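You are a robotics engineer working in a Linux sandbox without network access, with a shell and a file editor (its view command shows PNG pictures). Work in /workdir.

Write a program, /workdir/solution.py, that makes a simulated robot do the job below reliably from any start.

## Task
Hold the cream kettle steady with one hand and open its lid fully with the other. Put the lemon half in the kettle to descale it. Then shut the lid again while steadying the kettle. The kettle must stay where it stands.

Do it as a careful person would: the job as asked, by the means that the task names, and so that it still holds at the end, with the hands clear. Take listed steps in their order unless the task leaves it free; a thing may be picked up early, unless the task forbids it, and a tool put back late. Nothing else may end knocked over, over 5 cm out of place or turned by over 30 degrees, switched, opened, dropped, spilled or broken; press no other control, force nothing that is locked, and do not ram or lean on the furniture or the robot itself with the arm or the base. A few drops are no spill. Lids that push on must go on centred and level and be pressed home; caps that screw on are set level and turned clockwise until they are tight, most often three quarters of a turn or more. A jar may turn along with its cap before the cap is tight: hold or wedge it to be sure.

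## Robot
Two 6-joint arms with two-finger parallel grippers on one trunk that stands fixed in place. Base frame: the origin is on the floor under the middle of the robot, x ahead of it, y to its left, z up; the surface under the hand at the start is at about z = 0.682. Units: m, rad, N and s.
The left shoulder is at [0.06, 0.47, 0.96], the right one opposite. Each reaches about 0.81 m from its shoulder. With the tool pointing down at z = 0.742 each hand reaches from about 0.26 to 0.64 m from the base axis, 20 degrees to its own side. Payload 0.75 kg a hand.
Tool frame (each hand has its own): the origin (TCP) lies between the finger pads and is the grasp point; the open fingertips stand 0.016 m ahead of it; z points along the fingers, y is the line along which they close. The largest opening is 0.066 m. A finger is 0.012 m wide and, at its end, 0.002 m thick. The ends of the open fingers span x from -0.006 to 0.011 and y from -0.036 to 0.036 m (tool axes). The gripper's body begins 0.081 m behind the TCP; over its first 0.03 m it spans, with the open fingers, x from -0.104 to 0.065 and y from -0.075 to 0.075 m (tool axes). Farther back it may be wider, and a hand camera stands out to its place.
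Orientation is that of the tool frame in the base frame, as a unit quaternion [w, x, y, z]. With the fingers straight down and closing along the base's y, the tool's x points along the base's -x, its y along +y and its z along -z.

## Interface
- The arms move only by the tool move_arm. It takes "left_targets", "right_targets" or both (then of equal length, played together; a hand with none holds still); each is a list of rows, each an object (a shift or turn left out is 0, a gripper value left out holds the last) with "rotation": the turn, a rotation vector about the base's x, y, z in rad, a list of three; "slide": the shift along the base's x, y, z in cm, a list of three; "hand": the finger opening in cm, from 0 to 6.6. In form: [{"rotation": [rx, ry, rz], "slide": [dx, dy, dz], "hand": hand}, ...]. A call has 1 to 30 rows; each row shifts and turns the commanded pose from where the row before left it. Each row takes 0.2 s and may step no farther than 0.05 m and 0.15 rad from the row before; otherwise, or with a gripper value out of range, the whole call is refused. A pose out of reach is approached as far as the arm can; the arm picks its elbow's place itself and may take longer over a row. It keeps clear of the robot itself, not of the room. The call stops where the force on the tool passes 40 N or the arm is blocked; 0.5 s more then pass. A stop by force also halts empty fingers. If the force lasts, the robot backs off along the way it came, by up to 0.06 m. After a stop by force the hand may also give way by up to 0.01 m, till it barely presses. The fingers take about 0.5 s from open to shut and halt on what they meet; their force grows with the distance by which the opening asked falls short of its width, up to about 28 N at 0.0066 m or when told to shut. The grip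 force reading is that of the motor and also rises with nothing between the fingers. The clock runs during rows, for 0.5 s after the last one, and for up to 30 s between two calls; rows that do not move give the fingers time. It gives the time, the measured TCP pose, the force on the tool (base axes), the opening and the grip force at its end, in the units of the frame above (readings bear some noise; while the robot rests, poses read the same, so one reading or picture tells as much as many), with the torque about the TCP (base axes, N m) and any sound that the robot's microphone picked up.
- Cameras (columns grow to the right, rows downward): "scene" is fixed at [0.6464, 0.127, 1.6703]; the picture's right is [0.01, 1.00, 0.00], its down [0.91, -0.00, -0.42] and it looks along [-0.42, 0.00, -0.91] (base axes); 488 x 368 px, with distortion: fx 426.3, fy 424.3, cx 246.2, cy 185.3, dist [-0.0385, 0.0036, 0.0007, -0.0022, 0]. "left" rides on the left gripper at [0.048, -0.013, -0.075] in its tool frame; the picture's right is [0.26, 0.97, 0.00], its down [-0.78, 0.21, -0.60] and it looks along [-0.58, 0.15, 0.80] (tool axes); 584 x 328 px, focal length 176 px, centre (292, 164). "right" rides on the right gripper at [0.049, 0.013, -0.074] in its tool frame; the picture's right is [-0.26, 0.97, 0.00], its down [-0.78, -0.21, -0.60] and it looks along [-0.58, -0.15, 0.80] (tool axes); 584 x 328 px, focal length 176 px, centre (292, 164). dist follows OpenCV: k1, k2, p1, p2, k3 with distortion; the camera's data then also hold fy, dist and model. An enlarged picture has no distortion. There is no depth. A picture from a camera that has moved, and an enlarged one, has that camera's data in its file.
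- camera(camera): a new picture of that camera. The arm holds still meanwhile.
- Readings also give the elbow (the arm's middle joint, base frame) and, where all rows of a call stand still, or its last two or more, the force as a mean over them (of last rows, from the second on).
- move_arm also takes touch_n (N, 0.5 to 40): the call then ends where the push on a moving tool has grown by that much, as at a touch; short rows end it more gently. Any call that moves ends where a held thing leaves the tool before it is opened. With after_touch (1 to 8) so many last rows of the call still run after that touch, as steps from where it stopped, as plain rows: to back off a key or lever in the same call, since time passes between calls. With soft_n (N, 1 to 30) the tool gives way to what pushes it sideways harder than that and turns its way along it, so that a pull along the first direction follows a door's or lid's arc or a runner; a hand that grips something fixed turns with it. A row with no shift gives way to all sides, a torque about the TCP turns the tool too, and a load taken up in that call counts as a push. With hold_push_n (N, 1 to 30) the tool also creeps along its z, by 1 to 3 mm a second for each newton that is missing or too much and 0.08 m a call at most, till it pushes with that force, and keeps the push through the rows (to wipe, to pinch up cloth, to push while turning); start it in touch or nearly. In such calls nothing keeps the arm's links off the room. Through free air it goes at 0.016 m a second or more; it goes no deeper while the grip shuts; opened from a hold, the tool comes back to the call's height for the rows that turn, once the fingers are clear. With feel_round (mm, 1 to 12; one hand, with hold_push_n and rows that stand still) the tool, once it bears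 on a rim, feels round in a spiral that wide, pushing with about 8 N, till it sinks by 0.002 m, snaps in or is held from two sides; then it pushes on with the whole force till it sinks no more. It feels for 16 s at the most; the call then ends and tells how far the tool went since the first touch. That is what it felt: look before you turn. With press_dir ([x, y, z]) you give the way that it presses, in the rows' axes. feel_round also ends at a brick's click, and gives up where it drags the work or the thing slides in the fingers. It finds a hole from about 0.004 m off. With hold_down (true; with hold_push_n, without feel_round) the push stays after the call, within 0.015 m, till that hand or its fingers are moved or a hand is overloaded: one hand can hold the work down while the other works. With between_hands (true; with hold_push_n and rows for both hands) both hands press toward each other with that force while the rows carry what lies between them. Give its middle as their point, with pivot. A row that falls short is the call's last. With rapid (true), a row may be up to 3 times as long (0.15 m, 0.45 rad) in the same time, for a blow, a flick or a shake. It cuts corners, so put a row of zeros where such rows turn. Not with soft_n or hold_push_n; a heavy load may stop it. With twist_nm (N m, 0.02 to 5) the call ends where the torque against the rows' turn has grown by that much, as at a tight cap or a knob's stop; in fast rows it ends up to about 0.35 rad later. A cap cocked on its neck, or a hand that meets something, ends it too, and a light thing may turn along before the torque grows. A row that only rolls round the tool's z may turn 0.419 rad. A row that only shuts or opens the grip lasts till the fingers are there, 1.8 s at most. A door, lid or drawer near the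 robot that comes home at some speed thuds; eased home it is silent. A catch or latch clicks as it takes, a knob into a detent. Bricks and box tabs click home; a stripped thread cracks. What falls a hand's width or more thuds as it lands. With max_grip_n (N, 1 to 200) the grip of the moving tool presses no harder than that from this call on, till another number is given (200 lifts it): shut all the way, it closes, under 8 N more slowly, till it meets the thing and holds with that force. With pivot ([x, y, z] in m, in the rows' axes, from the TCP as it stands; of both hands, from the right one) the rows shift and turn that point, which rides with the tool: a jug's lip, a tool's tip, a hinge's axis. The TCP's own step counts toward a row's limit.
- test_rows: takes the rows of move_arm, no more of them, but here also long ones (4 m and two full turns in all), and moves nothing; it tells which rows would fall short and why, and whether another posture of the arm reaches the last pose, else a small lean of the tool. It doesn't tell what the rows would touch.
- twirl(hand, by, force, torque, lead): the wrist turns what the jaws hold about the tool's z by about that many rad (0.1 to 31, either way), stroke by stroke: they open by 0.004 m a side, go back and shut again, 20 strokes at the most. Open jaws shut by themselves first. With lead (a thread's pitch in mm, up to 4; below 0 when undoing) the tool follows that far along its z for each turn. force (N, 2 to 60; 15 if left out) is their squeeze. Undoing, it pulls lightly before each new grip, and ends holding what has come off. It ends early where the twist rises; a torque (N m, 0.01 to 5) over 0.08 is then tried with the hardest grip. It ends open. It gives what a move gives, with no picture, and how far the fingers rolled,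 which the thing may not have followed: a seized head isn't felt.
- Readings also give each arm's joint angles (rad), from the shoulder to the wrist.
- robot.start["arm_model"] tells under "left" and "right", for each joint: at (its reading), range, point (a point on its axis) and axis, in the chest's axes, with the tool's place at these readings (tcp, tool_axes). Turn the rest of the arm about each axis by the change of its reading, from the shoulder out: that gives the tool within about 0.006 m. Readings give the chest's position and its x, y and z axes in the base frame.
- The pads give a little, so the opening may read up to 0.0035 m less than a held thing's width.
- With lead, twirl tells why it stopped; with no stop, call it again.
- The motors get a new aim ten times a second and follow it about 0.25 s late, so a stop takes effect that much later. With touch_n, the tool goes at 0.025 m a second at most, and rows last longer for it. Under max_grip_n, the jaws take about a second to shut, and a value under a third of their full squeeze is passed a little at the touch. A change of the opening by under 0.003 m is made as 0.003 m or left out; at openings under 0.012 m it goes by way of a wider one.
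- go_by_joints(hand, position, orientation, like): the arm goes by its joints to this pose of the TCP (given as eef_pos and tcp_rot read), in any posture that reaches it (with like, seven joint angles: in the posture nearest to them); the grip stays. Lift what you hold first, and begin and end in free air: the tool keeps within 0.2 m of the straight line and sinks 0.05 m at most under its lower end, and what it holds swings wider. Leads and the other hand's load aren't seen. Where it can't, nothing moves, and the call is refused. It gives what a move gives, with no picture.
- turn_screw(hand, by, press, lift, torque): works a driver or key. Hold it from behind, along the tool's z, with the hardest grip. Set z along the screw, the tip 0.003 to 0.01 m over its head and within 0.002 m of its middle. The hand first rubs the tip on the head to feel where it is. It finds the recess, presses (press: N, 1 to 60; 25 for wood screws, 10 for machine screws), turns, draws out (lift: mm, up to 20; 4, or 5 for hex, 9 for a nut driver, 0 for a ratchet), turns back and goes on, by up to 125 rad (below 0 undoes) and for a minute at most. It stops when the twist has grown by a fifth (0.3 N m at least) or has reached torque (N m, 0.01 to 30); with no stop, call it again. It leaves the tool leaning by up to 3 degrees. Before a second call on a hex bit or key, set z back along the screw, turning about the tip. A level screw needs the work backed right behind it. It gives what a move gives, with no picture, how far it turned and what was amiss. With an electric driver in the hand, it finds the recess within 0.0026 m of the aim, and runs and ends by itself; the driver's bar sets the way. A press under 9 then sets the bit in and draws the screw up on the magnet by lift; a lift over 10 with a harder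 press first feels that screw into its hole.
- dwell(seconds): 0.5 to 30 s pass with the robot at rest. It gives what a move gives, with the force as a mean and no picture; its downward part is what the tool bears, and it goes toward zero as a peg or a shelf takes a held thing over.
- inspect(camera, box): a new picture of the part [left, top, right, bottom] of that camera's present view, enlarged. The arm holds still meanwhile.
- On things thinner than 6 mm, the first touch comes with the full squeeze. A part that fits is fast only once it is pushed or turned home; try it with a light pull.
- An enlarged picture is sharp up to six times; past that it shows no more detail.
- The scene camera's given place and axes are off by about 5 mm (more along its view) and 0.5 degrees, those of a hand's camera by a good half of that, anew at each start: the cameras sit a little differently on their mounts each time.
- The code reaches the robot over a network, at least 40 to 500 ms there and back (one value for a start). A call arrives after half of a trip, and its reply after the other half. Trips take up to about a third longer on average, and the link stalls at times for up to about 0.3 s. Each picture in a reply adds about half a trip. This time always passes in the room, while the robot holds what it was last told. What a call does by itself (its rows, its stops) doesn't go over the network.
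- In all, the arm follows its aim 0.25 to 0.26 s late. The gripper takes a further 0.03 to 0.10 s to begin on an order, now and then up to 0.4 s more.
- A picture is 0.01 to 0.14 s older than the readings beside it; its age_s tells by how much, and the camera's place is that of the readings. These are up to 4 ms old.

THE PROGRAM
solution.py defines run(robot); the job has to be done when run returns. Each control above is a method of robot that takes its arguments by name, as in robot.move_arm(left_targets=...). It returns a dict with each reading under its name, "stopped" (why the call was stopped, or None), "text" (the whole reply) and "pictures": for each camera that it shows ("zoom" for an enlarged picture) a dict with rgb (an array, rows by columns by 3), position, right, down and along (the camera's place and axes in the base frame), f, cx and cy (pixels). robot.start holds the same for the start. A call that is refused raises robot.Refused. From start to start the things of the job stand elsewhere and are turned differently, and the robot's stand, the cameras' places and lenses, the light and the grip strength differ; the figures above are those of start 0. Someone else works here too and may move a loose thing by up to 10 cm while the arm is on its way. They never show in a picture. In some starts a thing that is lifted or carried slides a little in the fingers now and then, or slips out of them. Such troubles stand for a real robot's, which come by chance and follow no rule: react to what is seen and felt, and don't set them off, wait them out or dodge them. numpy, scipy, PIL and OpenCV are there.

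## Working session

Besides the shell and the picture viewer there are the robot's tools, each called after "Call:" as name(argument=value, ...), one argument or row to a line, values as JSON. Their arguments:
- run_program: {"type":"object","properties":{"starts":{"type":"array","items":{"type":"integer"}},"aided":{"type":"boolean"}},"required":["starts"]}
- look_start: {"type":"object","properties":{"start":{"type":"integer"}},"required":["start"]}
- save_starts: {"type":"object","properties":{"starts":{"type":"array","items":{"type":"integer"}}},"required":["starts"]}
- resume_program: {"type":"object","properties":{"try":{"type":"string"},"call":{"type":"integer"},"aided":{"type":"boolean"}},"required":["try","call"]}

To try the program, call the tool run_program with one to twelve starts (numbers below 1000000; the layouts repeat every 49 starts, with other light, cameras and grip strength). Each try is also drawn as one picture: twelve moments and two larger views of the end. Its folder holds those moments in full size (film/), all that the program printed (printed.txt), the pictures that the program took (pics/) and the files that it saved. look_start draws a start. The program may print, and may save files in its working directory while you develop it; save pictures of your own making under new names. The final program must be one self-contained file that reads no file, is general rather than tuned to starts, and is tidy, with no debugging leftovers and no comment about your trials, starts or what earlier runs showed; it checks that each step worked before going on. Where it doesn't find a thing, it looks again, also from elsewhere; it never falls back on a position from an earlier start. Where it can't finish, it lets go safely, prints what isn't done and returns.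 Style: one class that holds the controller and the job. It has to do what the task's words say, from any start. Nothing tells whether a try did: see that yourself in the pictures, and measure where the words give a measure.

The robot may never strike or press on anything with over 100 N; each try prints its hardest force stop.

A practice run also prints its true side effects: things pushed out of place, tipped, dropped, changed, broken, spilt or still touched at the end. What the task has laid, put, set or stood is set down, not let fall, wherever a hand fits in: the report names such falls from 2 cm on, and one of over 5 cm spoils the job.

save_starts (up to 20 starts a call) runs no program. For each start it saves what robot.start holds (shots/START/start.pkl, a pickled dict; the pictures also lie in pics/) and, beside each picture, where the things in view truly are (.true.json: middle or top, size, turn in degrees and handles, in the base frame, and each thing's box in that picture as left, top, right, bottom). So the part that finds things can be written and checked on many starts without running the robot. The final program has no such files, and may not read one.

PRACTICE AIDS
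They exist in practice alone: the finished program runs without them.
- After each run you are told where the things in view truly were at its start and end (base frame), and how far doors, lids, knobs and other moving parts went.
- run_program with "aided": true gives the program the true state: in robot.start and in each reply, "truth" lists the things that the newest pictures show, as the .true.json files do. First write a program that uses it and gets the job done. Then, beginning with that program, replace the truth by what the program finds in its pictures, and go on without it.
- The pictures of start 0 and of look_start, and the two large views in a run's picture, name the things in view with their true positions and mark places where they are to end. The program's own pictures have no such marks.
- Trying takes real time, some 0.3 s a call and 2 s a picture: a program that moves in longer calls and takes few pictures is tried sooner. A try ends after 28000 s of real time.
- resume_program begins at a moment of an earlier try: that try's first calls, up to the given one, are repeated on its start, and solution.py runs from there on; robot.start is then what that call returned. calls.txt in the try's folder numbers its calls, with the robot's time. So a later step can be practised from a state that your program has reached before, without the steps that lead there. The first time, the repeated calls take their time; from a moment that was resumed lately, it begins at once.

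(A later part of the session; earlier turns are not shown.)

```bash
cd /workdir; cat src/d_job.py
```

```text
# ---------------------------------------------------------------- the job

PARK = {hand: inverse(hand, np.array([0.3, 0.45 * SIDE[hand], 1.1]), spin(1, np.pi - 0.29), 1) for hand in HANDS}
DRIFT = np.array([0.002, 0.003, 0.003, 0.005, 0.005, 0.005])  # of the joints' errors between two looks
SUNK = np.array([0.0, 1.0, 0.5, 0.0, 0.0, 0.0])  # where in its play each joint settles after a stop
LEMON_GRIP_N, FULL_GRIP_N = 7.0, 200.0


def mirrored(hand, joints):
    """The left arm counts its rolling joints the other way round."""
    return joints * np.where([True, False, False, True, False, True], -SIDE[hand], 1.0)


def believable(found):
    return found.score > 0.34 and found.count >= 24 and found.surprise < 60


class KettleJob:
    """The controller of both arms, the estimate of the scene, and the steps of the job."""

    def __init__(self, robot):
        self.robot = robot
        self.mean, self.cov = np.zeros(len(STATE_SPREAD)), np.diag(STATE_SPREAD ** 2)
        self.joints, self.gap, self.force, self.sounds = {}, {}, {}, ""
        self.read(robot.start)
        self.aim = dict(self.joints)  # the commanded joints
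        self.goal = dict(self.joints)  # where that command would bring the joints in free air
        self.sense = {hand: np.zeros(6) for hand in HANDS}  # each joint's side of its play
        self.gripped_at = {}  # the joints at which each hand closed on what it holds
        self.near = set()  # the hands that are within the standoff of a thing
        self.carrier = self.carried_from = self.plan = self.stand = None

    # ------------------------------------------------------------ moving

    def read(self, reply):
        for hand in HANDS:
            self.joints[hand] = mirrored(hand, np.delete(reply[hand + "_joint angles"], 2))
            self.gap[hand] = reply[hand + "_finger_gap"]
            self.force[hand] = np.linalg.norm(reply[hand + "_ft_force"])
        self.sounds += " ".join(line for line in reply["text"].splitlines() if line.startswith("heard"))
        return reply["stopped"]

    def posture(self, hand):
        return self.joints[hand] + self.mean[SLACK[hand]]

    def tool(self, hand):
        return forward(hand, self.posture(hand))[:2]

    def balls(self, hand):
        return arm_balls(hand, self.posture(hand), self.gap[hand])

    def at_kettle(self, pose):
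        return to_base(self.mean[KETTLE], *pose)

    def resume(self, hand):
        """After a stop the command lies where the arm was stopped."""
        self.aim[hand], self.goal[hand], self.sense[hand] = self.joints[hand], self.joints[hand], SUNK

    def drive(self, hand, goals, pace=0.02):
        """Command the joints through these readings, taking up their play; tells why it stopped."""
        aims = [self.aim[hand]]
        for goal in goals:
            step, sense = goal - self.goal[hand], self.sense[hand]
            self.sense[hand] = np.where(np.abs(step) > 0.0012, np.sign(step), sense)
            self.goal[hand] = goal
            start = aims[-1] + (self.sense[hand] - sense) * PLAY
            (before, after), _ = forward(hand, np.array([start, start + step]))[:2]
            count = int(max(np.linalg.norm(after - before) / pace, np.abs(step).sum() / 0.08)) + 1
            aims += list(np.linspace(start, start + step, count + 1)[1:])
        self.aim[hand] = aims[-1]
        positions, turns = forward(hand, np.array(aims))[:2]
        rows = [{"slide": (100 * slide).tolist(), "rotation": turn_between(before, after).tolist()}
                for slide, before, after in zip(np.diff(positions, axis=0), turns, turns[1:])]
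        for first in range(0, len(rows), 30):
            stopped = self.read(self.robot.move_arm(**{hand + "_targets": rows[first:first + 30]}))
            if stopped:
                self.resume(hand)
                return stopped
        return None

    def readings_for(self, hand, position, turn):
        """The joint readings that truly bring the tool to these poses in the present posture."""
        here = self.posture(hand)
        joints = inverse(hand, position, turn, np.sign(here[4]))
        if np.isnan(joints).any():
            raise RuntimeError("the %s hand cannot reach that far" % hand)
        return self.joints[hand] + (joints - here + np.pi) % (2 * np.pi) - np.pi

    def follow(self, hand, position, turn, pace=0.008):
        """Lead the tool through these poses while it touches something; the soft joints give way."""
        goals = self.readings_for(hand, position, turn).reshape(-1, 6)
        for _ in range(6):
            if not self.drive(hand, goals, pace):
                return
            if not self.stretched(hand):
                break
            goals = goals[min(np.abs(goals - self.joints[hand]).sum(1).argmin() + 1, len(goals) - 1):]
        raise RuntimeError("the %s arm was stopped" % hand)

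    def stretched(self, hand):
        """Near full reach the joints' friction alone can read as a force that stops a move."""
        return np.linalg.norm(forward(hand, self.joints[hand])[3] - SHOULDER[hand]) > 0.54

    def move(self, hand, position, turn, within=0.0012, pace=0.015):
        """Go straight to a pose in free air and correct what friction leaves over."""
        for _ in range(5):
            start, start_turn = self.tool(hand)
            miss, twist = position - start, turn_between(start_turn, turn)
            if np.linalg.norm(miss) < within and np.linalg.norm(twist) < 20 * within:
                return
            shares = np.linspace(0.0, 1.0, int(np.linalg.norm(miss) / 0.025) + 2)[1:, None]
            self.goal[hand] = self.joints[hand]
            self.follow(hand, start + shares * miss, Rotation.from_rotvec(shares * twist).as_matrix() @ start_turn, pace)
        if np.linalg.norm(position - self.tool(hand)[0]) > within + 0.005:
            raise RuntimeError("the %s hand did not get to its place" % hand)

    def lean(self, hand, force):
        """Push on what the hand grips with this force, given in kettle axes."""
        rest = self.gripped_at[hand]
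        torques = jacobian(hand, rest).T @ turned(spin(2, self.mean[2]), force)
        return self.drive(hand, [rest + torques / STIFFNESS], 0.004)

    def set_gap(self, hand, gap, grip_n=FULL_GRIP_N):
        self.read(self.robot.move_arm(**{hand + "_targets": [{"hand": 100 * gap}]}, max_grip_n=grip_n))

    def grip(self, hand, thing, least, most, grip_n=FULL_GRIP_N):
        self.set_gap(hand, 0.0, grip_n)
        if not least < self.gap[hand] < most:
            raise RuntimeError("the %s hand missed the %s" % (hand, thing))
        self.gripped_at[hand] = self.goal[hand]

    def routes(self, hand, target):
        """Ways through two raised postures to the target that keep clear of everything, best first."""
        start = self.posture(hand)
        lift, fold, turn = grid([0.0, 0.2, 0.45], [0.0, 0.7], [0.0, 0.35 * SIDE[hand]])
        detours = np.pad(np.c_[turn, -lift, fold * lift], ((0, 0), (0, 3)))
        vias = [np.vstack([end + detours, np.r_[PARK[hand][:3], end[3:]]]) for end in (start, target)]
        routes = np.array([[start, first, second, target] for first in vias[0] for second in vias[1]])
        legs = np.diff(routes, axis=1)
        samples = routes[:, :3, None] + np.linspace(0.0, 1.0, 12)[:, None] * legs[:, :, None]
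        balls = arm_balls(hand, samples, self.gap[hand])
        room = np.minimum(clearance(balls, self.mean[KETTLE], self.mean[LID]),
                          room_between(balls, self.balls(OTHER[hand]))).min(-1)
        lengths = np.linalg.norm(legs * [3.0, 3.0, 2.0, 1.0, 1.0, 0.5], axis=-1)
        cost = (lengths * (1 + shortfall(room, 0.06, 0.012).mean(-1))).sum(1)
        needed = min(0.015, room[0, 0, 0] - 0.003, room[0, -1, -1] - 0.003)
        clear = (room.min((1, 2)) > needed) & (limit_room(routes[:, 1:3]).min(1) > -0.15)
        return [routes[k] for k in np.argsort(cost) if clear[k]]

    def swing_to(self, hand, joints):
        """One short move by the joints to these readings."""
        joints = np.clip(joints, JOINT_LOW + 0.02, JOINT_HIGH - 0.02)
        position, turn = forward(hand, joints)[:2]
        stopped = self.read(self.robot.go_by_joints(
            hand=hand, position=position.tolist(), orientation=np.roll(Rotation.from_matrix(turn).as_quat(), 1).tolist(),
            like=np.insert(mirrored(hand, joints), 2, 0.0).tolist()))
        if stopped:
            self.resume(hand)
            raise RuntimeError("the %s arm was stopped on its way: %s" % (hand, stopped))
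        self.sense[hand] = np.clip(self.sense[hand] + (joints - self.aim[hand]) / PLAY, -1.0, 1.0)
        self.aim[hand], self.goal[hand] = joints, self.joints[hand]

    def travel(self, hand, target):
        """Go round the kettle and the other arm to a posture."""
        for choice in range(4):
            routes = self.routes(hand, target)
            if len(routes) <= 3 * choice:
                break
            route = routes[3 * choice] - self.mean[SLACK[hand]]
            try:
                for start, end in zip(route, route[1:]):
                    count = int(np.ceil((np.abs(end - start) / [0.6, 0.6, 0.6, 0.9, 0.9, 1.6]).max() - 0.01))
                    for joints in np.linspace(start, end, count + 1)[1:]:
                        self.swing_to(hand, joints)
                return
            except self.robot.Refused:
                continue
        raise RuntimeError("no free way for the %s arm" % hand)

    def back_off(self, hand, distance=STANDOFF):
        if hand in self.near:
            self.move(hand, *backed(*self.tool(hand), distance), within=0.01)
            self.near.discard(hand)

    def let_go(self, hand):
        """Give up what the hand holds without a jolt, and draw the hand back."""
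        if hand == self.carrier:
            self.put_back(hand)
        if hand in self.gripped_at:
            self.drive(hand, [self.gripped_at.pop(hand)], 0.004)
        if self.gap[hand] < HANDLE_GAP - 0.004:
            self.set_gap(hand, HANDLE_GAP)
        self.back_off(hand)

    def park(self, hand):
        self.let_go(hand)
        if np.abs(self.posture(hand) - PARK[hand]).max() > 0.2:
            self.travel(hand, PARK[hand])

    # ------------------------------------------------------------ seeing

    def view(self, camera, picture=None):
        """A picture together with the arms' readings and the balls that may hide things in it."""
        joints, gaps, carrier = dict(self.joints), dict(self.gap), self.carrier

        def obstacles(state):
            centres, radii = [], []
            for hand in HANDS:
                posture = joints[hand] + state[SLACK[hand]]
                shown = BALLS < (2 * len(FINGER_BALLS) if hand == camera else len(BALLS))
                centres.append(arm_balls(hand, posture, gaps[hand])[shown])
                radii.append(BALL_RADII[shown])
                if hand == carrier:
                    centres.append([forward(hand, posture)[0]])
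                    radii.append([LEMON_RADIUS + 0.004])
            return np.concatenate(centres), np.concatenate(radii)

        picture = picture or self.robot.camera(camera=camera)["pictures"][camera]
        return SimpleNamespace(camera=camera, picture=picture, joints=joints.get(camera), gap=gaps.get(camera),
                               obstacles=obstacles)

    def close_view(self, point, radius):
        """An enlarged scene picture of the space round a point."""
        whole = SimpleNamespace(camera="scene", picture=self.robot.start["pictures"]["scene"])
        spots = pixels(self.mean, whole, point + radius * np.vstack([np.eye(3), -np.eye(3)]))
        size = np.array(whole.picture["rgb"].shape[1::-1])
        low = np.clip(spots.min(0), 0, size - 40)
        box = np.r_[low, np.clip(spots.max(0), low + 40, size)].astype(int).tolist()
        return self.view("scene", self.robot.inspect(camera="scene", box=box)["pictures"]["zoom"])

    def doubt(self, part, spread):
        indices = np.arange(len(self.mean))[part]
        self.cov[indices, indices] += np.square(spread)

    def adopt(self, found):
        if believable(found):
            self.mean, self.cov = found.mean, (found.cov + found.cov.T) / 2
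        return believable(found)

    def assume_lid(self, angle, spread=0.005):
        self.mean, self.cov = loosened(self.mean, self.cov, LID, angle, spread)

    def look(self, hand, model=kettle_outline):
        """Correct the estimate from a picture of this hand's camera; tells whether the thing is there."""
        view = self.view(hand)
        self.doubt(SLACK[hand], DRIFT)
        if model is lemon_outline:
            self.doubt(LEMON, 0.002)
            return self.adopt(fit(self.mean, self.cov, view, model)) or self.adopt(search_lemon(self.mean, self.cov, view))
        if self.adopt(fit(self.mean, self.cov, view, model)):
            return True
        self.doubt(SLACK[hand], 4 * DRIFT)
        self.doubt(KETTLE, [0.005, 0.005, 0.05])
        return self.adopt(fit(self.mean, self.cov, view, model))

    def lid_angle(self, guesses, hand=None):
        """Measure the lid's angle, which lies near one of the guesses."""
        middle = self.at_kettle((np.array([0.02, 0.0, 0.17]), np.eye(3)))[0]
        self.doubt(KETTLE, [0.001, 0.001, 0.015])
        for camera in ([hand] if hand else []) + ["scene"]:
            view = self.close_view(middle, 0.19) if camera == "scene" else self.view(camera)
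            if camera != "scene":
                self.doubt(SLACK[camera], DRIFT)
            fits = [fit(*loosened(self.mean, self.cov, LID, guess, 0.1), view, kettle_outline) for guess in guesses]
            if self.adopt(max(fits, key=lambda found: found.merit)):
                return self.mean[LID]
        raise RuntimeError("the lid cannot be seen")

    def search(self, finder):
        """Look for a thing all over the counter; failing that, again with the arms aside and from their cameras."""
        if self.adopt(finder(self.mean, self.cov, self.view("scene"))):
            return True
        for hand in self.hands_in_leaving_order():
            self.park(hand)
            self.set_gap(hand, WIDE)
        return any(self.adopt(finder(self.mean, self.cov, self.view(camera))) for camera in ("scene",) + HANDS)

    def hands_in_leaving_order(self):
        return sorted(HANDS, key=lambda hand: self.plan is not None and hand == self.plan.hold.hand)

    def approach(self, plan, pose, gap, distances, model=kettle_outline):
        """Go to the standoff of a grip and close in, looking before each step; `pose` gives the grip's place."""
        hand, planned = plan.hand, pose()[0]
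        self.back_off(hand)
        standoff = inverse(hand, *backed(*pose(), STANDOFF), np.sign(plan.joints[0, 4]))
        fits = np.abs(standoff - plan.joints[0]).max() < 0.6
        if gap is not None:
            self.set_gap(hand, gap)
        self.travel(hand, standoff if fits else plan.joints[0])
        for step, distance in enumerate(distances):
            if not self.look(hand, model) and (step == 0 or model is lemon_outline):
                raise RuntimeError("the %s hand does not see what it is to take" % hand)
            if np.linalg.norm(pose()[0] - planned) > 0.03:
                raise RuntimeError("the thing is no longer where it was")
            self.near.add(hand)
            self.move(hand, *backed(*pose(), distance), within=0.001 + distance / 20)

    # ------------------------------------------------------------ the steps

    def survey(self):
        """Find the kettle, move the arms aside and measure their errors against it."""
        pictures = self.robot.start["pictures"]
        for hand in HANDS:
            self.adopt(fit(self.mean, self.cov, self.view(hand, pictures[hand]), finger_outline))
        self.mean[KETTLE] = [0.45, 0.1, 0.0]
        self.adopt(search_kettle(self.mean, self.cov, self.view("scene", pictures["scene"])))
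        for hand in HANDS:
            self.park(hand)
            self.adopt(fit(self.mean, self.cov, self.view(hand), finger_outline))
        self.find_kettle()
        for hand in HANDS:
            self.look(hand)

    def find_kettle(self):
        if not self.search(search_kettle):
            raise RuntimeError("the kettle was not found")
        self.lid_angle([self.mean[LID]])
        self.plan = plan_lid(self.mean[KETTLE])
        if self.plan is None:
            raise RuntimeError("the kettle's handle and lid are out of reach")

    def hold_kettle(self):
        plan = self.plan.hold
        if plan.hand not in self.gripped_at:
            self.park(OTHER[plan.hand])
            self.approach(plan, lambda: self.at_kettle(handle_pose(plan.grip)), HANDLE_GAP, (0.035, 0.0))
            self.grip(plan.hand, "handle", 0.014, 0.032)
            self.doubt(KETTLE, [0.002, 0.002, 0.02])
            self.steady(0.0)

    def steady(self, pull):
        """Bear down on the handle, the harder the more the other hand pulls at the lid."""
        self.lean(self.plan.hold.hand, [-1.5 - 0.3 * pull, 0.0, -5.0 - 0.8 * pull])

    def grip_knob(self, lid):
        plan = self.plan.knob
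        standoff = SimpleNamespace(hand=plan.hand, joints=plan.joints[::-1] if lid > 1.0 else plan.joints)
        self.approach(standoff, lambda: self.at_kettle(knob_pose(plan.grip, lid)), KNOB_GAP, (0.03, 0.0))
        self.grip(plan.hand, "knob", 0.015, 0.03)

    def swing_lid(self, start, end):
        plan = self.plan.knob
        lids = np.linspace(start, end, int(abs(end - start) / 0.08) + 2)[1:]
        self.follow(plan.hand, *self.at_kettle(knob_pose(plan.grip, lids)))
        self.gripped_at[plan.hand] = self.goal[plan.hand]
        if self.gap[plan.hand] < 0.013:
            raise RuntimeError("the knob slipped out of the fingers")

    def free_catch(self):
        """Pull the knob up, harder by steps, till the lid comes."""
        hand = self.plan.knob.hand
        start = self.tool(hand)[0]
        for pull in np.arange(3.0, 34.0, 3.0):
            if pull > 6.0:
                self.steady(pull - 6.0)
            self.lean(hand, [0.1 * pull, 0.0, pull])
            if self.gap[hand] < 0.013:
                break
            if (self.tool(hand)[0] - start)[2] > 0.005:
                self.steady(0.0)
                return
        raise RuntimeError("the lid's catch did not give")

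    def lift_with_finger(self):
        plan = self.plan.fork
        self.approach(plan, lambda: self.at_kettle(fork_pose(plan.grip, AJAR, tip=SLOT)), WIDE, (0.035, 0.012, 0.0))
        self.follow(plan.hand, *self.at_kettle(fork_pose(plan.grip, FORK_LIDS[0])), 0.003)
        self.follow(plan.hand, *self.at_kettle(fork_pose(plan.grip, np.linspace(FORK_LIDS[0], FORK_LIDS[2], 7)[1:])))
        if self.lid_angle([AJAR, 0.5], plan.hand) < 0.25:
            raise RuntimeError("the finger did not get under the lid")
        self.follow(plan.hand, *self.at_kettle(fork_pose(plan.grip, np.linspace(FORK_LIDS[2], FORK_LIDS[-1], 12)[1:])))
        for lid in FORK_LIDS[-1] + np.array([0.0, 0.06, 0.12]):
            self.follow(plan.hand, *self.at_kettle(fork_pose(plan.grip, lid)))
            if self.lid_angle([1.3], plan.hand) > OPEN - 0.04:
                break
        self.back_off(plan.hand, 0.07)

    def open_lid(self):
        opener = self.plan.knob.hand
        self.hold_kettle()
        self.grip_knob(self.mean[LID] if self.mean[LID] > AJAR / 2 else 0.0)
        self.free_catch()
        if self.plan.fork:
            self.swing_lid(UNLATCHED, AJAR + 0.03)
            self.assume_lid(AJAR, 0.02)
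            self.let_go(opener)
            self.lift_with_finger()
        else:
            self.swing_lid(0.1, OPEN + 0.02)
            self.let_go(opener)
        if self.lid_angle([AJAR, OPEN], opener) < OPEN - 0.08:
            raise RuntimeError("the lid did not stay open")
        self.assume_lid(OPEN)

    def pick_lemon(self, plan):
        self.approach(plan, lambda: lemon_pose(plan.grip, self.mean[LEMON]), WIDE, (0.045, 0.015, 0.0), lemon_outline)
        self.grip(plan.hand, "lemon", 0.035, 0.058, LEMON_GRIP_N)
        self.carrier, self.carried_from = plan.hand, self.gripped_at.pop(plan.hand) + self.mean[SLACK[plan.hand]]

    def check_lemon(self):
        if self.gap[self.carrier] < 0.018:
            self.carrier = None
            raise RuntimeError("the lemon slipped out of the fingers")

    def put_back(self, hand):
        """Set the lemon down where it was picked up."""
        self.carrier = None
        if self.gap[hand] > 0.018:
            pose = forward(hand, self.carried_from)[:2]
            if np.linalg.norm(self.tool(hand)[0] - pose[0]) > 0.07:
                self.back_off(hand, 0.05)
                self.travel(hand, inverse(hand, *raised(*pose, 0.06), np.sign(self.carried_from[4])))
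            self.near.add(hand)
            self.move(hand, *pose, within=0.004)
            self.set_gap(hand, WIDE)

    def hand_on(self, plan):
        """Move the lemon low over the counter to where the other hand can take it."""
        hand, place = plan.hand, np.array([plan.grip["x"], plan.grip["y"]])
        self.move(hand, *raised(*self.tool(hand), 0.012), within=0.004)
        self.move(hand, *raised(*lemon_pose(plan.grip, place), 0.012), within=0.004)
        self.check_lemon()
        self.follow(hand, *lemon_pose(plan.grip, place), 0.004)
        self.set_gap(hand, WIDE)
        self.carrier = None
        self.mean, self.cov = loosened(self.mean, self.cov, LEMON, place, 0.01)
        self.park(hand)

    def drop_lemon(self, plan):
        hand = plan.hand
        self.move(hand, *raised(*self.tool(hand), 0.06), within=0.01)
        self.near.discard(hand)
        self.check_lemon()
        self.approach(plan, lambda: self.at_kettle(drop_pose(plan.grip, False)), None, (0.04, 0.0))
        self.check_lemon()
        self.look(hand)
        self.move(hand, *self.at_kettle(drop_pose(plan.grip)), within=0.003, pace=0.008)
        self.check_lemon()
        self.set_gap(hand, DROP_GAP)
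        self.carrier = None
        self.read(self.robot.dwell(seconds=0.5))
        self.move(hand, *self.at_kettle(drop_pose(plan.grip, False)), within=0.004)
        self.back_off(hand)

    def put_lemon_in(self):
        for _ in range(3):
            if not self.search(search_lemon):
                raise RuntimeError("the lemon was not found")
            holder = self.plan.hold.hand if self.plan.hold.hand in self.gripped_at else None
            plan = plan_lemon(self.mean[KETTLE], self.mean[LEMON], holder, self.balls(self.plan.hold.hand))
            if plan is None:
                raise RuntimeError("the lemon is out of reach")
            if not plan.holding:
                for hand in self.hands_in_leaving_order():
                    if hand == plan.pick.hand:
                        self.let_go(hand)
                    else:
                        self.park(hand)
            self.pick_lemon(plan.pick)
            if plan.drop:
                return self.drop_lemon(plan.drop)
            self.hand_on(plan.pick)
        raise RuntimeError("no hand could take the lemon to the kettle")

    def lower_with_fingers(self):
        """Hook the open lid with the upper finger, then let it ride down on the lower one."""
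        plan = self.plan.fork
        hand, gap = plan.hand, plan.grip["gap"]
        standoff = SimpleNamespace(hand=hand, joints=plan.joints[::-1])
        self.approach(standoff, lambda: self.at_kettle(backed(*fork_pose(plan.grip, OPEN), 0.004)), WIDE, (0.03, 0.0))
        self.set_gap(hand, gap)
        self.follow(hand, *self.at_kettle(fork_pose(plan.grip, np.linspace(OPEN, 0.95, 8), gap)))
        if self.lid_angle([1.0, OPEN], hand) > 1.25:
            raise RuntimeError("the finger did not hook the lid")
        self.set_gap(hand, WIDE)
        self.follow(hand, *self.at_kettle(fork_pose(plan.grip, np.linspace(0.95, FORK_LIDS[0] + 0.03, 12))))
        self.follow(hand, *self.at_kettle(backed(*fork_pose(plan.grip, AJAR, tip=SLOT), 0.01)), 0.003)
        self.assume_lid(AJAR, 0.02)
        self.back_off(hand)

    def press_home(self):
        hand, self.sounds = self.plan.knob.hand, ""
        for push in np.arange(3.0, 31.0, 3.0):
            if self.lean(hand, [-0.2 * push, 0.0, -push]) or "click" in self.sounds:
                break
        return "click" in self.sounds

    def shut_lid(self):
        opener = self.plan.knob.hand
        self.hold_kettle()
        if self.lid_angle([AJAR, OPEN]) > 1.0:
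            self.assume_lid(OPEN)
            if self.plan.fork:
                self.lower_with_fingers()
                self.grip_knob(AJAR)
            else:
                self.grip_knob(OPEN)
                self.swing_lid(OPEN, AJAR + 0.02)
        else:
            self.assume_lid(AJAR, 0.02)
            self.grip_knob(AJAR)
        clicked = self.press_home()
        self.let_go(opener)
        if self.lid_angle([AJAR / 2], opener) > AJAR / 2 and not clicked:
            raise RuntimeError("the lid did not latch")
        self.assume_lid(0.0)

    def clear(self):
        for hand in self.hands_in_leaving_order():
            self.park(hand)

    def recover(self):
        """Let go of everything and take stock."""
        self.clear()
        if self.plan:
            self.assume_lid(OPEN if self.lid_angle([AJAR, OPEN]) > 1.0 else self.mean[LID], 0.02)

    def run(self):
        steps = [("find the kettle", self.survey), ("open the lid", self.open_lid),
                 ("put the lemon half in the kettle", self.put_lemon_in), ("shut the lid", self.shut_lid),
                 ("move the hands clear", self.clear)]
        setbacks = 0
        while steps and setbacks < 4:
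            try:
                if setbacks:
                    self.recover()
                while steps:
                    steps[0][1]()
                    steps.pop(0)
            except (RuntimeError, self.robot.Refused) as trouble:
                print("Setback while trying to %s: %s" % (steps[0][0], trouble))
                setbacks += 1
        print("Not done: " + ", ".join(name for name, _ in steps) if steps else "Done.")


def run(robot):
    KettleJob(robot).run()
```

```bash
cd /workdir; cat src/e_debug.py; cat build.sh; cat dev/off.py; ls runs; ls dev
```

```text
import time as _t, pickle as _p
np.set_printoptions(precision=3, suppress=True, linewidth=200)
class Debug(KettleJob):
    n = 0; depth = 0; last = None; views = []
    def log(s, *a): print('%5.0f' % s.last.get('time', 0), ' ' * s.depth, *a, flush=True)
    def read(s, reply):
        s.last = reply; st = KettleJob.read(s, reply)
        h = [l for l in reply['text'].splitlines() if l.startswith('heard')]
        if st or h: s.log('!!', st, h, {k: round(v) for k, v in s.force.items()})
        return st
    def truth(s, tag=''):
        if 'truth' not in s.robot.start: return
        th = {t['name']: t for t in s.robot.camera(camera='scene')['truth']}; o = tag
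        if 'kettle' in th: k = th['kettle']; o += ' K %s %s tilt %s' % (k['centre'][:2], k['yaw'], k['tilt'])
        if 'kettle lid' in th: o += ' lid %s' % th['kettle lid']['now']
        if 'lemon half' in th: k = th['lemon half']; o += ' L %s tilt %s' % (k['centre'], k['tilt'])
        s.log('TRUE', o)
    def view(s, camera, picture=None):
        s.v = KettleJob.view(s, camera, picture); s.n += 1; return s.v
    def adopt(s, f):
        ok = KettleJob.adopt(s, f); v = s.v
        if f.score:
            s.log('see %d %s %.2f n%d s%.0f %s K %s lid %.1f L %s' % (s.n, v.camera, f.score, f.count, f.surprise, 'ok' if ok else 'BAD', f.mean[:3], np.degrees(f.mean[3]), f.mean[4:6]), np.round(f.mean[SLACK[v.camera]] * 1e3) if v.camera != 'scene' else '')
        else: s.log('see %d %s nothing' % (s.n, v.camera))
        im = (255 * (v.picture['rgb'][:, :, ::-1] / 255.) ** .7).astype(np.uint8).copy(); st = f.mean if f.score else s.mean
        for m, c in ((kettle_outline, (0, 0, 255)), (lemon_outline, (255, 0, 0))) + (((finger_outline, (0, 255, 0)),) if v.camera != 'scene' else ()):
            for u in visible_outline(st, v, m)[1]: cv2.circle(im, (int(u[0] * 16 - 8), int(u[1] * 16 - 8)), 12, c, -1, shift=4)
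        cv2.imwrite('v%02d.jpg' % s.n, im)
        return ok
    def move(s, hand, p, t, **k):
        c = s.calls; KettleJob.move(s, hand, p, t, **k)
        s.log('move', hand[0], 'err', np.round((s.tool(hand)[0] - p) * 1e3, 1), 'calls', s.calls - c, 'F%.0f' % s.force[hand])
    calls = 0
    def drive(s, *a): s.calls += 1; return KettleJob.drive(s, *a)
    def lean(s, hand, f):
        r = KettleJob.lean(s, hand, f)
        s.log('lean', hand[0], np.array(f), 'moved', np.round((forward(hand, s.joints[hand])[0] - forward(hand, s.gripped_at[hand])[0]) @ spin(2, s.mean[2]) * 1e3, 1), 'F%.0f' % s.force[hand], 'gap', s.gap[hand]); return r
    def set_gap(s, hand, gap, *a):
        KettleJob.set_gap(s, hand, gap, *a); s.log('gap', hand[0], gap, '->', s.gap[hand], s.last[hand + '_grasp_force'])
    def follow(s, hand, p, t, pace=0.008):
        KettleJob.follow(s, hand, p, t, pace)
        if pace != 0.015: s.log('follow', hand[0], 'err', np.round((s.tool(hand)[0] - p.reshape(-1, 3)[-1]) @ spin(2, s.mean[2]) * 1e3, 1), 'F%.0f' % s.force[hand]); s.truth()
    def approach(s, plan, *a):
        if hasattr(plan, 'grip'): s.log('plan', plan.hand, '%.1f' % plan.cost, {k: round(float(np.degrees(v) if k in ('azimuth', 'elevation', 'pitch', 'skew', 'last_pitch', 'veer', 'roll') else v), 3) for k, v in plan.grip.items()})
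        KettleJob.approach(s, plan, *a)
def _wrap(name):
    def f(s, *a):
        s.log('>', name); s.depth += 1
        try: return getattr(KettleJob, name)(s, *a)
        finally: s.depth -= 1; s.truth('after ' + name)
    setattr(Debug, name, f)
for _n in 'hold_kettle grip_knob free_catch lift_with_finger open_lid pick_lemon hand_on drop_lemon lower_with_fingers press_home shut_lid recover clear'.split(): _wrap(_n)
def run(robot):
    t = _t.time(); Debug(robot).run(); print('real %.0f s' % (_t.time() - t))
#!/bin/bash
cd /workdir
cat src/a_geometry.py src/b_planner.py src/c_vision.py src/d_job.py > solution.py
[ "$1" = final ] || cat src/e_debug.py >> solution.py
python -c "import solution"
import sys,pickle,json,time;sys.path.insert(0,'/workdir/dev')
from layouts import layout
from mont import mont
exec(''.join(open(f'/workdir/src/{n}.py').read() for n in('a_geometry','b_planner','c_vision')))
np.set_printoptions(precision=3,suppress=True,linewidth=200)
def jn(st,h):
    q=np.delete(np.array(st[h+'_joint angles']),2);q[[0,3,5]]*=-SIDE[h];return q
def mkview(cam,pic,st):
    J={h:jn(st,h) for h in HANDS};G={h:st[h+'_finger_gap'] for h in HANDS}
    def obstacles(state):
        b=[arm_balls(h,J[h]+state[SLACK[h]],G[h])[:18 if h==cam else None] for h in HANDS]
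        return np.vstack(b),np.concatenate([BALL_RADII[:len(x)] for x in b])
    return SimpleNamespace(camera=cam,picture=pic,joints=J.get(cam),gap=G.get(cam),obstacles=obstacles)
def draw(state,view,models,txt='',scale=1):
    im=(255*(view.picture['rgb'][:,:,::-1]/255.)**.7).astype(np.uint8).copy()
    if scale!=1: im=cv2.resize(im,None,fx=scale,fy=scale,interpolation=cv2.INTER_CUBIC)
    for m in models:
        o,sp,n=visible_outline(state,view,m)
        for u,k in zip(sp*scale,n):
            cv2.circle(im,(int(u[0]*16-8),int(u[1]*16-8)),12,(0,0,255),-1,shift=4)
    cv2.putText(im,txt,(3,im.shape[0]-6),0,.45,(0,255,255));return im
def fresh(): return np.zeros(36),np.diag(STATE_SPREAD**2)
004_start0
005_start36
006_start11
006_start24
006_start29
007_start29
008_start18
009_start24
009_start26
010_start30
011_start30
012_start29
012_start30
013_start30
014_start30
015_start30
016_start30
017_start30
__pycache__
errm.py
fing.pkl
fing.py
fitall.py
fits.pkl
ims.pkl
kin.py
layouts.py
lib.py
list.py
m1.png
m2.png
mont.py
off.py
ov.py
plans.py
rect.py
rect2.py
shape.pkl
shape.py
sysid.py
t_edge.py
t_hand.py
t_p.py
t_relay.py
t_scene.py
tau.py
vis.py
```

```bash
cd /workdir; cat runs/017_start30/printed.txt | cut -c1-170 | sed -n 1,200p
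```

```text
    0  see 1 left 0.67 n56 s4 ok K [0. 0. 0.] lid 0.0 L [0. 0.] [ 0. -0. -0. -0.  0. -0.]
    0  see 2 right 0.69 n56 s1 ok K [0. 0. 0.] lid 0.0 L [0. 0.] [ 0. -0. -0.  0.  0. -0.]
    0  see 3 scene 0.48 n224 s3 ok K [0.357 0.083 1.694] lid 0.0 L [0. 0.] 
    5  see 4 left 0.40 n56 s4 ok K [0.357 0.083 1.694] lid 0.0 L [0. 0.] [-0. -0.  0.  0.  0.  0.]
    8  see 5 right 0.71 n56 s11 ok K [0.357 0.083 1.694] lid 0.0 L [0. 0.] [-0. -0. -0. -0.  0. -0.]
    8  see 6 scene 0.44 n319 s2 ok K [0.356 0.081 1.705] lid 0.0 L [0. 0.] 
    8  see 7 scene 0.45 n319 s0 ok K [0.356 0.082 1.708] lid 0.2 L [0. 0.] 
    8  see 8 left 0.57 n61 s1 ok K [0.356 0.082 1.708] lid -0.2 L [0. 0.] [ 1.  4.  3. 34. -9. -3.]
    8  see 9 right nothing
    8  see 9 right nothing
    8  > open_lid
    8   > hold_kettle
    8    plan left 1.0 {'at': 16.0, 'azimuth': 352.5, 'elevation': 36.0, 'flip': 1.0, 'roll': 0.0, 'shy': -0.003}
   13    gap l 0.044 -> 0.044 0.0
   16    see 10 left 0.52 n158 s2 ok K [0.356 0.089 1.7  ] lid -0.3 L [0. 0.] [-13.   4.  -1.  44.   3. -23.]
   21    move l err [-2.4 -0.5 -0.1] calls 4 F7
   21    see 11 left 0.43 n154 s2 ok K [0.356 0.09  1.696] lid -0.3 L [0. 0.] [-13.   9.  -8.  44.   1. -20.]
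   26    move l err [ 1.1 -1.  -1.1] calls 5 F11
   28    gap l 0.0 -> 0.0204 28.1
   29    lean l [-1.5  0.  -5. ] moved [-1.7 -1.4 -0.7] F16 gap 0.0203
   29   TRUE after hold_kettle K [0.351, 0.117] 97.0 tilt 0 lid -0.0 L [0.341, -0.104, 0.695] tilt 0
   29   > grip_knob
   30    gap r 0.048 -> 0.048 0.2
   32    see 12 right 0.47 n107 s1 ok K [0.356 0.088 1.702] lid -0.4 L [0. 0.] [  9.   5.  -5. -29. -29.   9.]
   34    move r err [ 0.2  0.3 -0.7] calls 1 F18
   34    see 13 right 0.51 n74 s4 ok K [0.355 0.086 1.707] lid -0.6 L [0. 0.] [ 10.   5. -13. -47. -20.  33.]
   39    move r err [ 0.9  1.  -0.1] calls 5 F8
   40    gap r 0.0 -> 0.0228 28.0
   40   TRUE after grip_knob K [0.351, 0.118] 97.0 tilt 0 lid 0.1 L [0.341, -0.104, 0.695] tilt 0
   40   > free_catch
   41    lean r [0.3 0.  3. ] moved [ 2.2 -0.7  2.3] F12 gap 0.0228
   42    lean r [0.6 0.  6. ] moved [ 6.4 -1.4 14.2] F10 gap 0.0229
   43    lean l [-1.5  0.  -5. ] moved [-1.2 -0.9 -1.1] F13 gap 0.0203
   43   TRUE after free_catch K [0.351, 0.118] 98.0 tilt 0 lid 11.5 L [0.341, -0.104, 0.695] tilt 0
   45   follow r err [ 1.5 -0.9  3.3] F11
   45   TRUE  K [0.351, 0.117] 98.0 tilt 0 lid 5.7 L [0.341, -0.104, 0.695] tilt 0
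   47   gap r 0.044 -> 0.0438 0.1
   49   move r err [ 0.7 -2.3 -2.4] calls 1 F20
   49   > lift_with_finger
   49    plan right 3.0 {'pitch': 42.0, 'skew': -0.0, 'last_pitch': 45.0, 'veer': -15.0, 'roll': -35.0, 'lever': 0.055, 'aside': -0.0, 'gap': 0.066, 'flip': 1.0}
   51    gap r 0.066 -> 0.0658 0.0
   53    see 14 right 0.52 n182 s3 ok K [0.356 0.087 1.717] lid 2.9 L [0. 0.] [  4.   8. -12. -12. -23. -11.]
   55    move r err [ 1.  -0.1  0.7] calls 1 F20
   55    see 15 right 0.48 n156 s1 ok K [0.357 0.088 1.718] lid 2.9 L [0. 0.] [  2.  11. -14.  -5. -21. -16.]
   57    move r err [-0.5 -0.2 -0.3] calls 1 F19
   57    see 16 right 0.47 n139 s0 ok K [0.357 0.088 1.719] lid 2.8 L [0. 0.] [  1.  11. -13.  -3. -22. -15.]
   61    move r err [ 0.  -0.7 -0.8] calls 5 F10
   63    follow r err [ 0.9 -0.4  4.3] F20
   63    TRUE  K [0.351, 0.118] 98.0 tilt 0 lid 2.9 L [0.341, -0.104, 0.695] tilt 0
   64    follow r err [-7.4 -6.1 -2.2] F14
   64    TRUE  K [0.352, 0.122] 99.0 tilt 2 lid 15.4 L [0.341, -0.104, 0.695] tilt 0
   64    see 17 right 0.33 n156 s14 BAD K [0.359 0.091 1.699] lid 25.9 L [0. 0.] [  6.   2.  -9.  -6. -28. -14.]
   64    see 18 scene 0.37 n221 s8 ok K [0.358 0.09  1.751] lid 6.6 L [0. 0.] 
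   64   TRUE after lift_with_finger K [0.352, 0.122] 99.0 tilt 3 lid 16.0 L [0.341, -0.104, 0.695] tilt 0
   64  TRUE after open_lid K [0.352, 0.122] 99.0 tilt 3 lid 16.1 L [0.341, -0.104, 0.695] tilt 0
Setback while trying to open the lid: the finger did not get under the lid
   64  > recover
   64   > clear
   68    move r err [-7.1  5.9  0.7] calls 1 F21
   73    gap l 0.044 -> 0.0441 0.1
   77    move l err [-5.6 -0.1 -2.2] calls 1 F13
   80   TRUE after clear K [0.353, 0.119] 99.0 tilt 0 lid 2.9 L [0.341, -0.104, 0.695] tilt 0
   80   see 19 scene 0.43 n314 s26 ok K [0.357 0.086 1.736] lid 2.6 L [0. 0.] 
   80  TRUE after recover K [0.353, 0.119] 99.0 tilt 0 lid 2.9 L [0.341, -0.104, 0.695] tilt 0
   80  > open_lid
   80   > hold_kettle
   80    plan left 1.0 {'at': 16.0, 'azimuth': 352.5, 'elevation': 36.0, 'flip': 1.0, 'roll': 0.0, 'shy': -0.003}
   82    gap l 0.044 -> 0.0441 0.0
   85    see 20 left 0.51 n157 s10 ok K [0.357 0.089 1.729] lid 2.6 L [0. 0.] [-18.   5.   0.  40.   7. -16.]
   91    move l err [ 3.9 -1.1  1.1] calls 5 F10
   91    see 21 left 0.41 n156 s2 ok K [0.358 0.089 1.726] lid 2.6 L [0. 0.] [-19.   9.  -3.  38.   4. -18.]
   96    move l err [ 1.8 -1.2  1.8] calls 5 F12
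   97    gap l 0.0 -> 0.02 28.4
   98    lean l [-1.5  0.  -5. ] moved [-1.7 -1.6  2.1] F15 gap 0.02
   98   TRUE after hold_kettle K [0.354, 0.12] 98.0 tilt 0 lid 2.9 L [0.341, -0.104, 0.695] tilt 0
   98   > grip_knob
   99    gap r 0.048 -> 0.0478 0.1
  102    see 22 right 0.53 n112 s9 ok K [0.359 0.093 1.733] lid 1.6 L [0. 0.] [  3.  19. -30. -15.  -7.  -9.]
  106    move r err [-0.5  0.2 -1.2] calls 2 F9
  106    see 23 right 0.48 n81 s3 ok K [0.36  0.093 1.742] lid 1.4 L [0. 0.] [  4.  21. -32. -16.  -6.  -1.]
  110    move r err [-1.3 -1.3 -4.5] calls 5 F19
  112    gap r 0.0 -> 0.022 27.9
  112   TRUE after grip_knob K [0.353, 0.12] 98.0 tilt 0 lid 3.1 L [0.341, -0.104, 0.695] tilt 0
  112   > free_catch
  113    lean r [0.3 0.  3. ] moved [-0.6 -0.4 -1. ] F15 gap 0.022
  114    lean r [0.6 0.  6. ] moved [ 0.8 -1.5  2.5] F12 gap 0.022
  115    lean l [-1.5  0.  -5. ] moved [-0.3 -1.3  0.7] F15 gap 0.02
  115   TRUE after free_catch K [0.354, 0.121] 98.0 tilt 1 lid 8.5 L [0.341, -0.104, 0.695] tilt 0
  116   follow r err [-0.6  0.  -2. ] F9
  116   TRUE  K [0.354, 0.121] 98.0 tilt 1 lid 7.3 L [0.341, -0.104, 0.695] tilt 0
  118   gap r 0.044 -> 0.0439 0.1
  121   move r err [ 0.6 -1.9 -0.9] calls 1 F20
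  121   > lift_with_finger
  121    plan right 3.0 {'pitch': 42.0, 'skew': -0.0, 'last_pitch': 45.0, 'veer': -15.0, 'roll': -35.0, 'lever': 0.055, 'aside': -0.0, 'gap': 0.066, 'flip': 1.0}
  122    gap r 0.066 -> 0.0659 0.0
  124    see 24 right 0.51 n178 s2 ok K [0.36  0.093 1.741] lid 3.5 L [0. 0.] [  4.  21. -32. -12. -16.  -7.]
  126    move r err [-0.3 -1.  -1.5] calls 1 F19
  126    see 25 right 0.48 n153 s2 ok K [0.361 0.094 1.743] lid 3.5 L [0. 0.] [  1.  22. -33.  -7. -12. -13.]
  128    move r err [-1.   0.8 -0. ] calls 1 F19
  128    see 26 right 0.47 n137 s0 ok K [0.36  0.094 1.743] lid 3.4 L [0. 0.] [  1.  20. -32.  -7. -11. -11.]
  132    move r err [-2.4 -0.4 -1. ] calls 5 F21
  134    follow r err [-1.1  0.2  0.1] F22
  134    TRUE  K [0.354, 0.121] 99.0 tilt 0 lid 2.9 L [0.341, -0.104, 0.695] tilt 0
  136    follow r err [-0.5 -0.5 -7.6] F9
  136    TRUE  K [0.354, 0.121] 99.0 tilt 0 lid 21.8 L [0.341, -0.104, 0.695] tilt 0
  136    see 27 right 0.46 n163 s4 ok K [0.361 0.095 1.742] lid 22.4 L [0. 0.] [  3.  19. -29.  -5. -19. -11.]
  142    follow r err [ 0.8  1.2 -0. ] F25
  142    TRUE  K [0.354, 0.121] 100.0 tilt 1 lid 82.0 L [0.341, -0.104, 0.695] tilt 0
  142    follow r err [ 1.  1. -1.] F25
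  142    TRUE  K [0.354, 0.121] 100.0 tilt 1 lid 81.9 L [0.341, -0.104, 0.695] tilt 0
  142    see 28 right 0.46 n135 s15 ok K [0.363 0.099 1.751] lid 84.0 L [0. 0.] [  4.  17. -33. -11. -13.  -6.]
  145    move r err [-0.6 -1.7 -6.8] calls 1 F24
  145   TRUE after lift_with_finger K [0.354, 0.121] 100.0 tilt 1 lid 81.9 L [0.341, -0.104, 0.695] tilt 0
  145   see 29 right 0.43 n201 s1 ok K [0.363 0.098 1.744] lid 80.6 L [0. 0.] [  5.  19. -33. -11. -16.  -7.]
  145  TRUE after open_lid K [0.354, 0.121] 100.0 tilt 1 lid 81.9 L [0.341, -0.104, 0.695] tilt 0
  145  see 30 scene 0.47 n58 s0 ok K [0.363 0.098 1.744] lid 82.0 L [ 0.339 -0.102] 
  145  > pick_lemon
  145   plan right 0.0 {'azimuth': 230.0, 'elevation': 85.0, 'flip': 1.0}
  149   gap r 0.066 -> 0.0659 0.1
  152   see 31 right 0.62 n62 s24 ok K [0.36  0.094 1.753] lid 82.0 L [ 0.344 -0.1  ] [  5.  -4. -10.  -1.  -9. -20.]
  156   move r err [ 1.5  0.9 -0.3] calls 3 F7
  156   see 32 right 0.00 n62 s0 BAD K [0.36  0.094 1.753] lid 82.0 L [ 0.344 -0.1  ] [  5.  -4. -10.  -1.  -9. -20.]
  156   see 32 right 0.71 n46 s1 ok K [0.359 0.094 1.755] lid 82.0 L [ 0.359 -0.039] [  7.  -2. -10.  -1.  -8. -21.]
  156  TRUE after pick_lemon K [0.354, 0.121] 100.0 tilt 1 lid 81.9 L [0.355, -0.05, 0.695] tilt 0
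Setback while trying to put the lemon half in the kettle: the thing is no longer where it was
  156  > recover
  156   > clear
  158    move r err [ 0.3 -1.3 -0.9] calls 1 F10
  164    gap l 0.044 -> 0.0439 0.1
  167    move l err [-3.8  0.3 -2.4] calls 1 F16
  171   TRUE after clear K [0.355, 0.122] 99.0 tilt 0 lid 82.0 L [0.355, -0.05, 0.695] tilt 0
  171   see 33 scene 0.41 n289 s4 ok K [0.362 0.092 1.742] lid 83.2 L [ 0.36  -0.041] 
  171  TRUE after recover K [0.355, 0.122] 99.0 tilt 0 lid 82.0 L [0.355, -0.05, 0.695] tilt 0
  171  see 34 scene 0.46 n60 s0 ok K [0.362 0.092 1.742] lid 82.0 L [ 0.355 -0.048] 
  171  > pick_lemon
  171   plan right 0.1 {'azimuth': 210.0, 'elevation': 75.0, 'flip': 1.0}
  174   gap r 0.066 -> 0.0659 0.2
  178   see 35 right 0.69 n66 s8 ok K [0.363 0.092 1.743] lid 82.0 L [ 0.358 -0.046] [  5. -11.  -2.   4.  -3. -23.]
  180   move r err [ 1.8 -0.1 -0.7] calls 1 F16
  180   see 36 right 0.67 n65 s2 ok K [0.363 0.092 1.743] lid 82.0 L [ 0.358 -0.047] [  5.  -5.  -2.   3.  -4. -23.]
  182   move r err [-0.1 -1.3  0.5] calls 1 F17
  182   see 37 right 0.64 n63 s0 ok K [0.363 0.092 1.743] lid 82.0 L [ 0.357 -0.047] [  5.  -3.  -2.   3.  -4. -22.]
  185   move r err [-0.1  0.5  0.7] calls 3 F14
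  190   gap r 0.0 -> 0.0534 5.9
  190  TRUE after pick_lemon K [0.355, 0.122] 99.0 tilt 0 lid 82.0 L [0.358, -0.054, 0.695] tilt 0
  190  > drop_lemon
  193   move r err [-1.2  2.5  1.2] calls 2 F22
  193   plan right 1.2 {'azimuth': 170.0, 'elevation': 35.0, 'flip': 1.0, 'height': 0.012, 'ahead': 0.008, 'shy': 0.003, 'roll': 0.0}
  198   see 38 right 0.61 n62 s9 ok K [0.363 0.093 1.744] lid 81.9 L [ 0.359 -0.049] [ -3. -11.  10.   1. -20. -32.]
  200   move r err [ 0.1  1.  -1.4] calls 1 F18
  200   see 39 right 0.66 n46 s3 ok K [0.363 0.093 1.745] lid 82.2 L [ 0.359 -0.05 ] [ -7. -12.  12.   0. -21. -36.]
  205   move r err [-0.5  0.2  1.5] calls 5 F10
  205   see 40 right 0.61 n53 s5 ok K [0.363 0.093 1.744] lid 82.8 L [ 0.359 -0.049] [ -3.  -8.  13.   4. -19. -46.]
  207   follow r err [-0.5 -2.1  4. ] F4
  207   TRUE  K [0.355, 0.122] 99.0 tilt 0 lid 82.0 L [0.366, 0.084, 0.887] tilt 43
  208   follow r err [-0.1  0.9  1. ] F6
  208   TRUE  K [0.355, 0.122] 99.0 tilt 0 lid 82.0 L [0.362, 0.084, 0.883] tilt 43
  208   move r err [-0.9 -0.3  1. ] calls 2 F6
  209   gap r 0.06 -> 0.0596 0.0
  213   move r err [-1.2  0.  -1.2] calls 2 F23
  216   move r err [-1.3 -0.8  2.5] calls 1 F19
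  216  TRUE after drop_lemon K [0.355, 0.122] 99.0 tilt 0 lid 82.0 L [0.36, 0.091, 0.709] tilt 0
  216  > shut_lid
  216   > hold_kettle
  219    plan left 1.0 {'at': 16.0, 'azimuth': 352.5, 'elevation': 36.0, 'flip': 1.0, 'roll': 0.0, 'shy': -0.003}
  220    gap l 0.044 -> 0.0439 0.0
  223    see 41 left 0.52 n159 s1 ok K [0.363 0.093 1.742] lid 82.8 L [ 0.359 -0.049] [-14.   7.  -1.  36.   2. -18.]
  227    move l err [ 0.8 -0.3  1.5] calls 3 F10
  227    see 42 left 0.42 n156 s1 ok K [0.363 0.093 1.741] lid 82.8 L [ 0.359 -0.049] [-16.  10.  -2.  34.  -2. -18.]
  232    move l err [ 2.4 -1.5  3.6] calls 5 F9
  234    gap l 0.0 -> 0.0204 28.1
  235    lean l [-1.5  0.  -5. ] moved [-1.8 -1.1  2.5] F18 gap 0.0203
  235   TRUE after hold_kettle K [0.356, 0.122] 98.0 tilt 0 lid 81.8 L [0.36, 0.091, 0.709] tilt 0
  235   see 43 scene 0.42 n275 s1 ok K [0.364 0.093 1.726] lid 83.5 L [ 0.359 -0.049] 
  235   > lower_with_fingers
  238    gap r 0.066 -> 0.0656 0.1
  241    see 44 right 0.45 n196 s3 ok K [0.364 0.093 1.724] lid 82.0 L [ 0.358 -0.048] [ -1. -11.  13.   6. -33. -40.]
  246    move r err [ 0.3 -1.1  1.4] calls 5 F20
  246    see 45 right 0.46 n144 s3 ok K [0.364 0.093 1.724] lid 81.9 L [ 0.358 -0.048] [  2. -12.  13.   7. -29. -35.]
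  251    move r err [ 0.9 -0.3  0.1] calls 5 F9
  252    gap r 0.066 -> 0.0656 0.0
  254    follow r err [-0.2  0.1  0.2] F26
  254    TRUE  K [0.356, 0.122] 98.0 tilt 0 lid 77.6
  254    see 46 right 0.44 n132 s6 ok K [0.363 0.093 1.728] lid 79.5 L [ 0.358 -0.048] [  0.  -7.  15.   9. -33. -34.]
  254   TRUE after lower_with_fingers K [0.356, 0.122] 98.0 tilt 0 lid 77.5
  254  TRUE after shut_lid K [0.356, 0.122] 98.0 tilt 0 lid 77.5
Setback while trying to shut the lid: the finger did not hook the lid
  254  > recover
  254   > clear
  258    move r err [1.2 0.1 2.7] calls 1 F23
  263    gap l 0.044 -> 0.0442 0.1
  267    move l err [-5.2 -0.2 -3.4] calls 1 F16
  270   TRUE after clear K [0.357, 0.123] 98.0 tilt 0 lid 81.8
  270   see 47 scene 0.42 n291 s1 ok K [0.364 0.094 1.721] lid 83.5 L [ 0.358 -0.048] 
  270  TRUE after recover K [0.357, 0.123] 98.0 tilt 0 lid 81.8
  270  > shut_lid
  270   > hold_kettle
  270    plan left 1.0 {'at': 16.0, 'azimuth': 352.5, 'elevation': 36.0, 'flip': 1.0, 'roll': 0.0, 'shy': -0.003}
  272    gap l 0.044 -> 0.0442 0.1
  275    see 48 left 0.51 n158 s1 ok K [0.364 0.094 1.721] lid 82.0 L [ 0.358 -0.048] [-14.   9.  -2.  35.   4. -12.]
```

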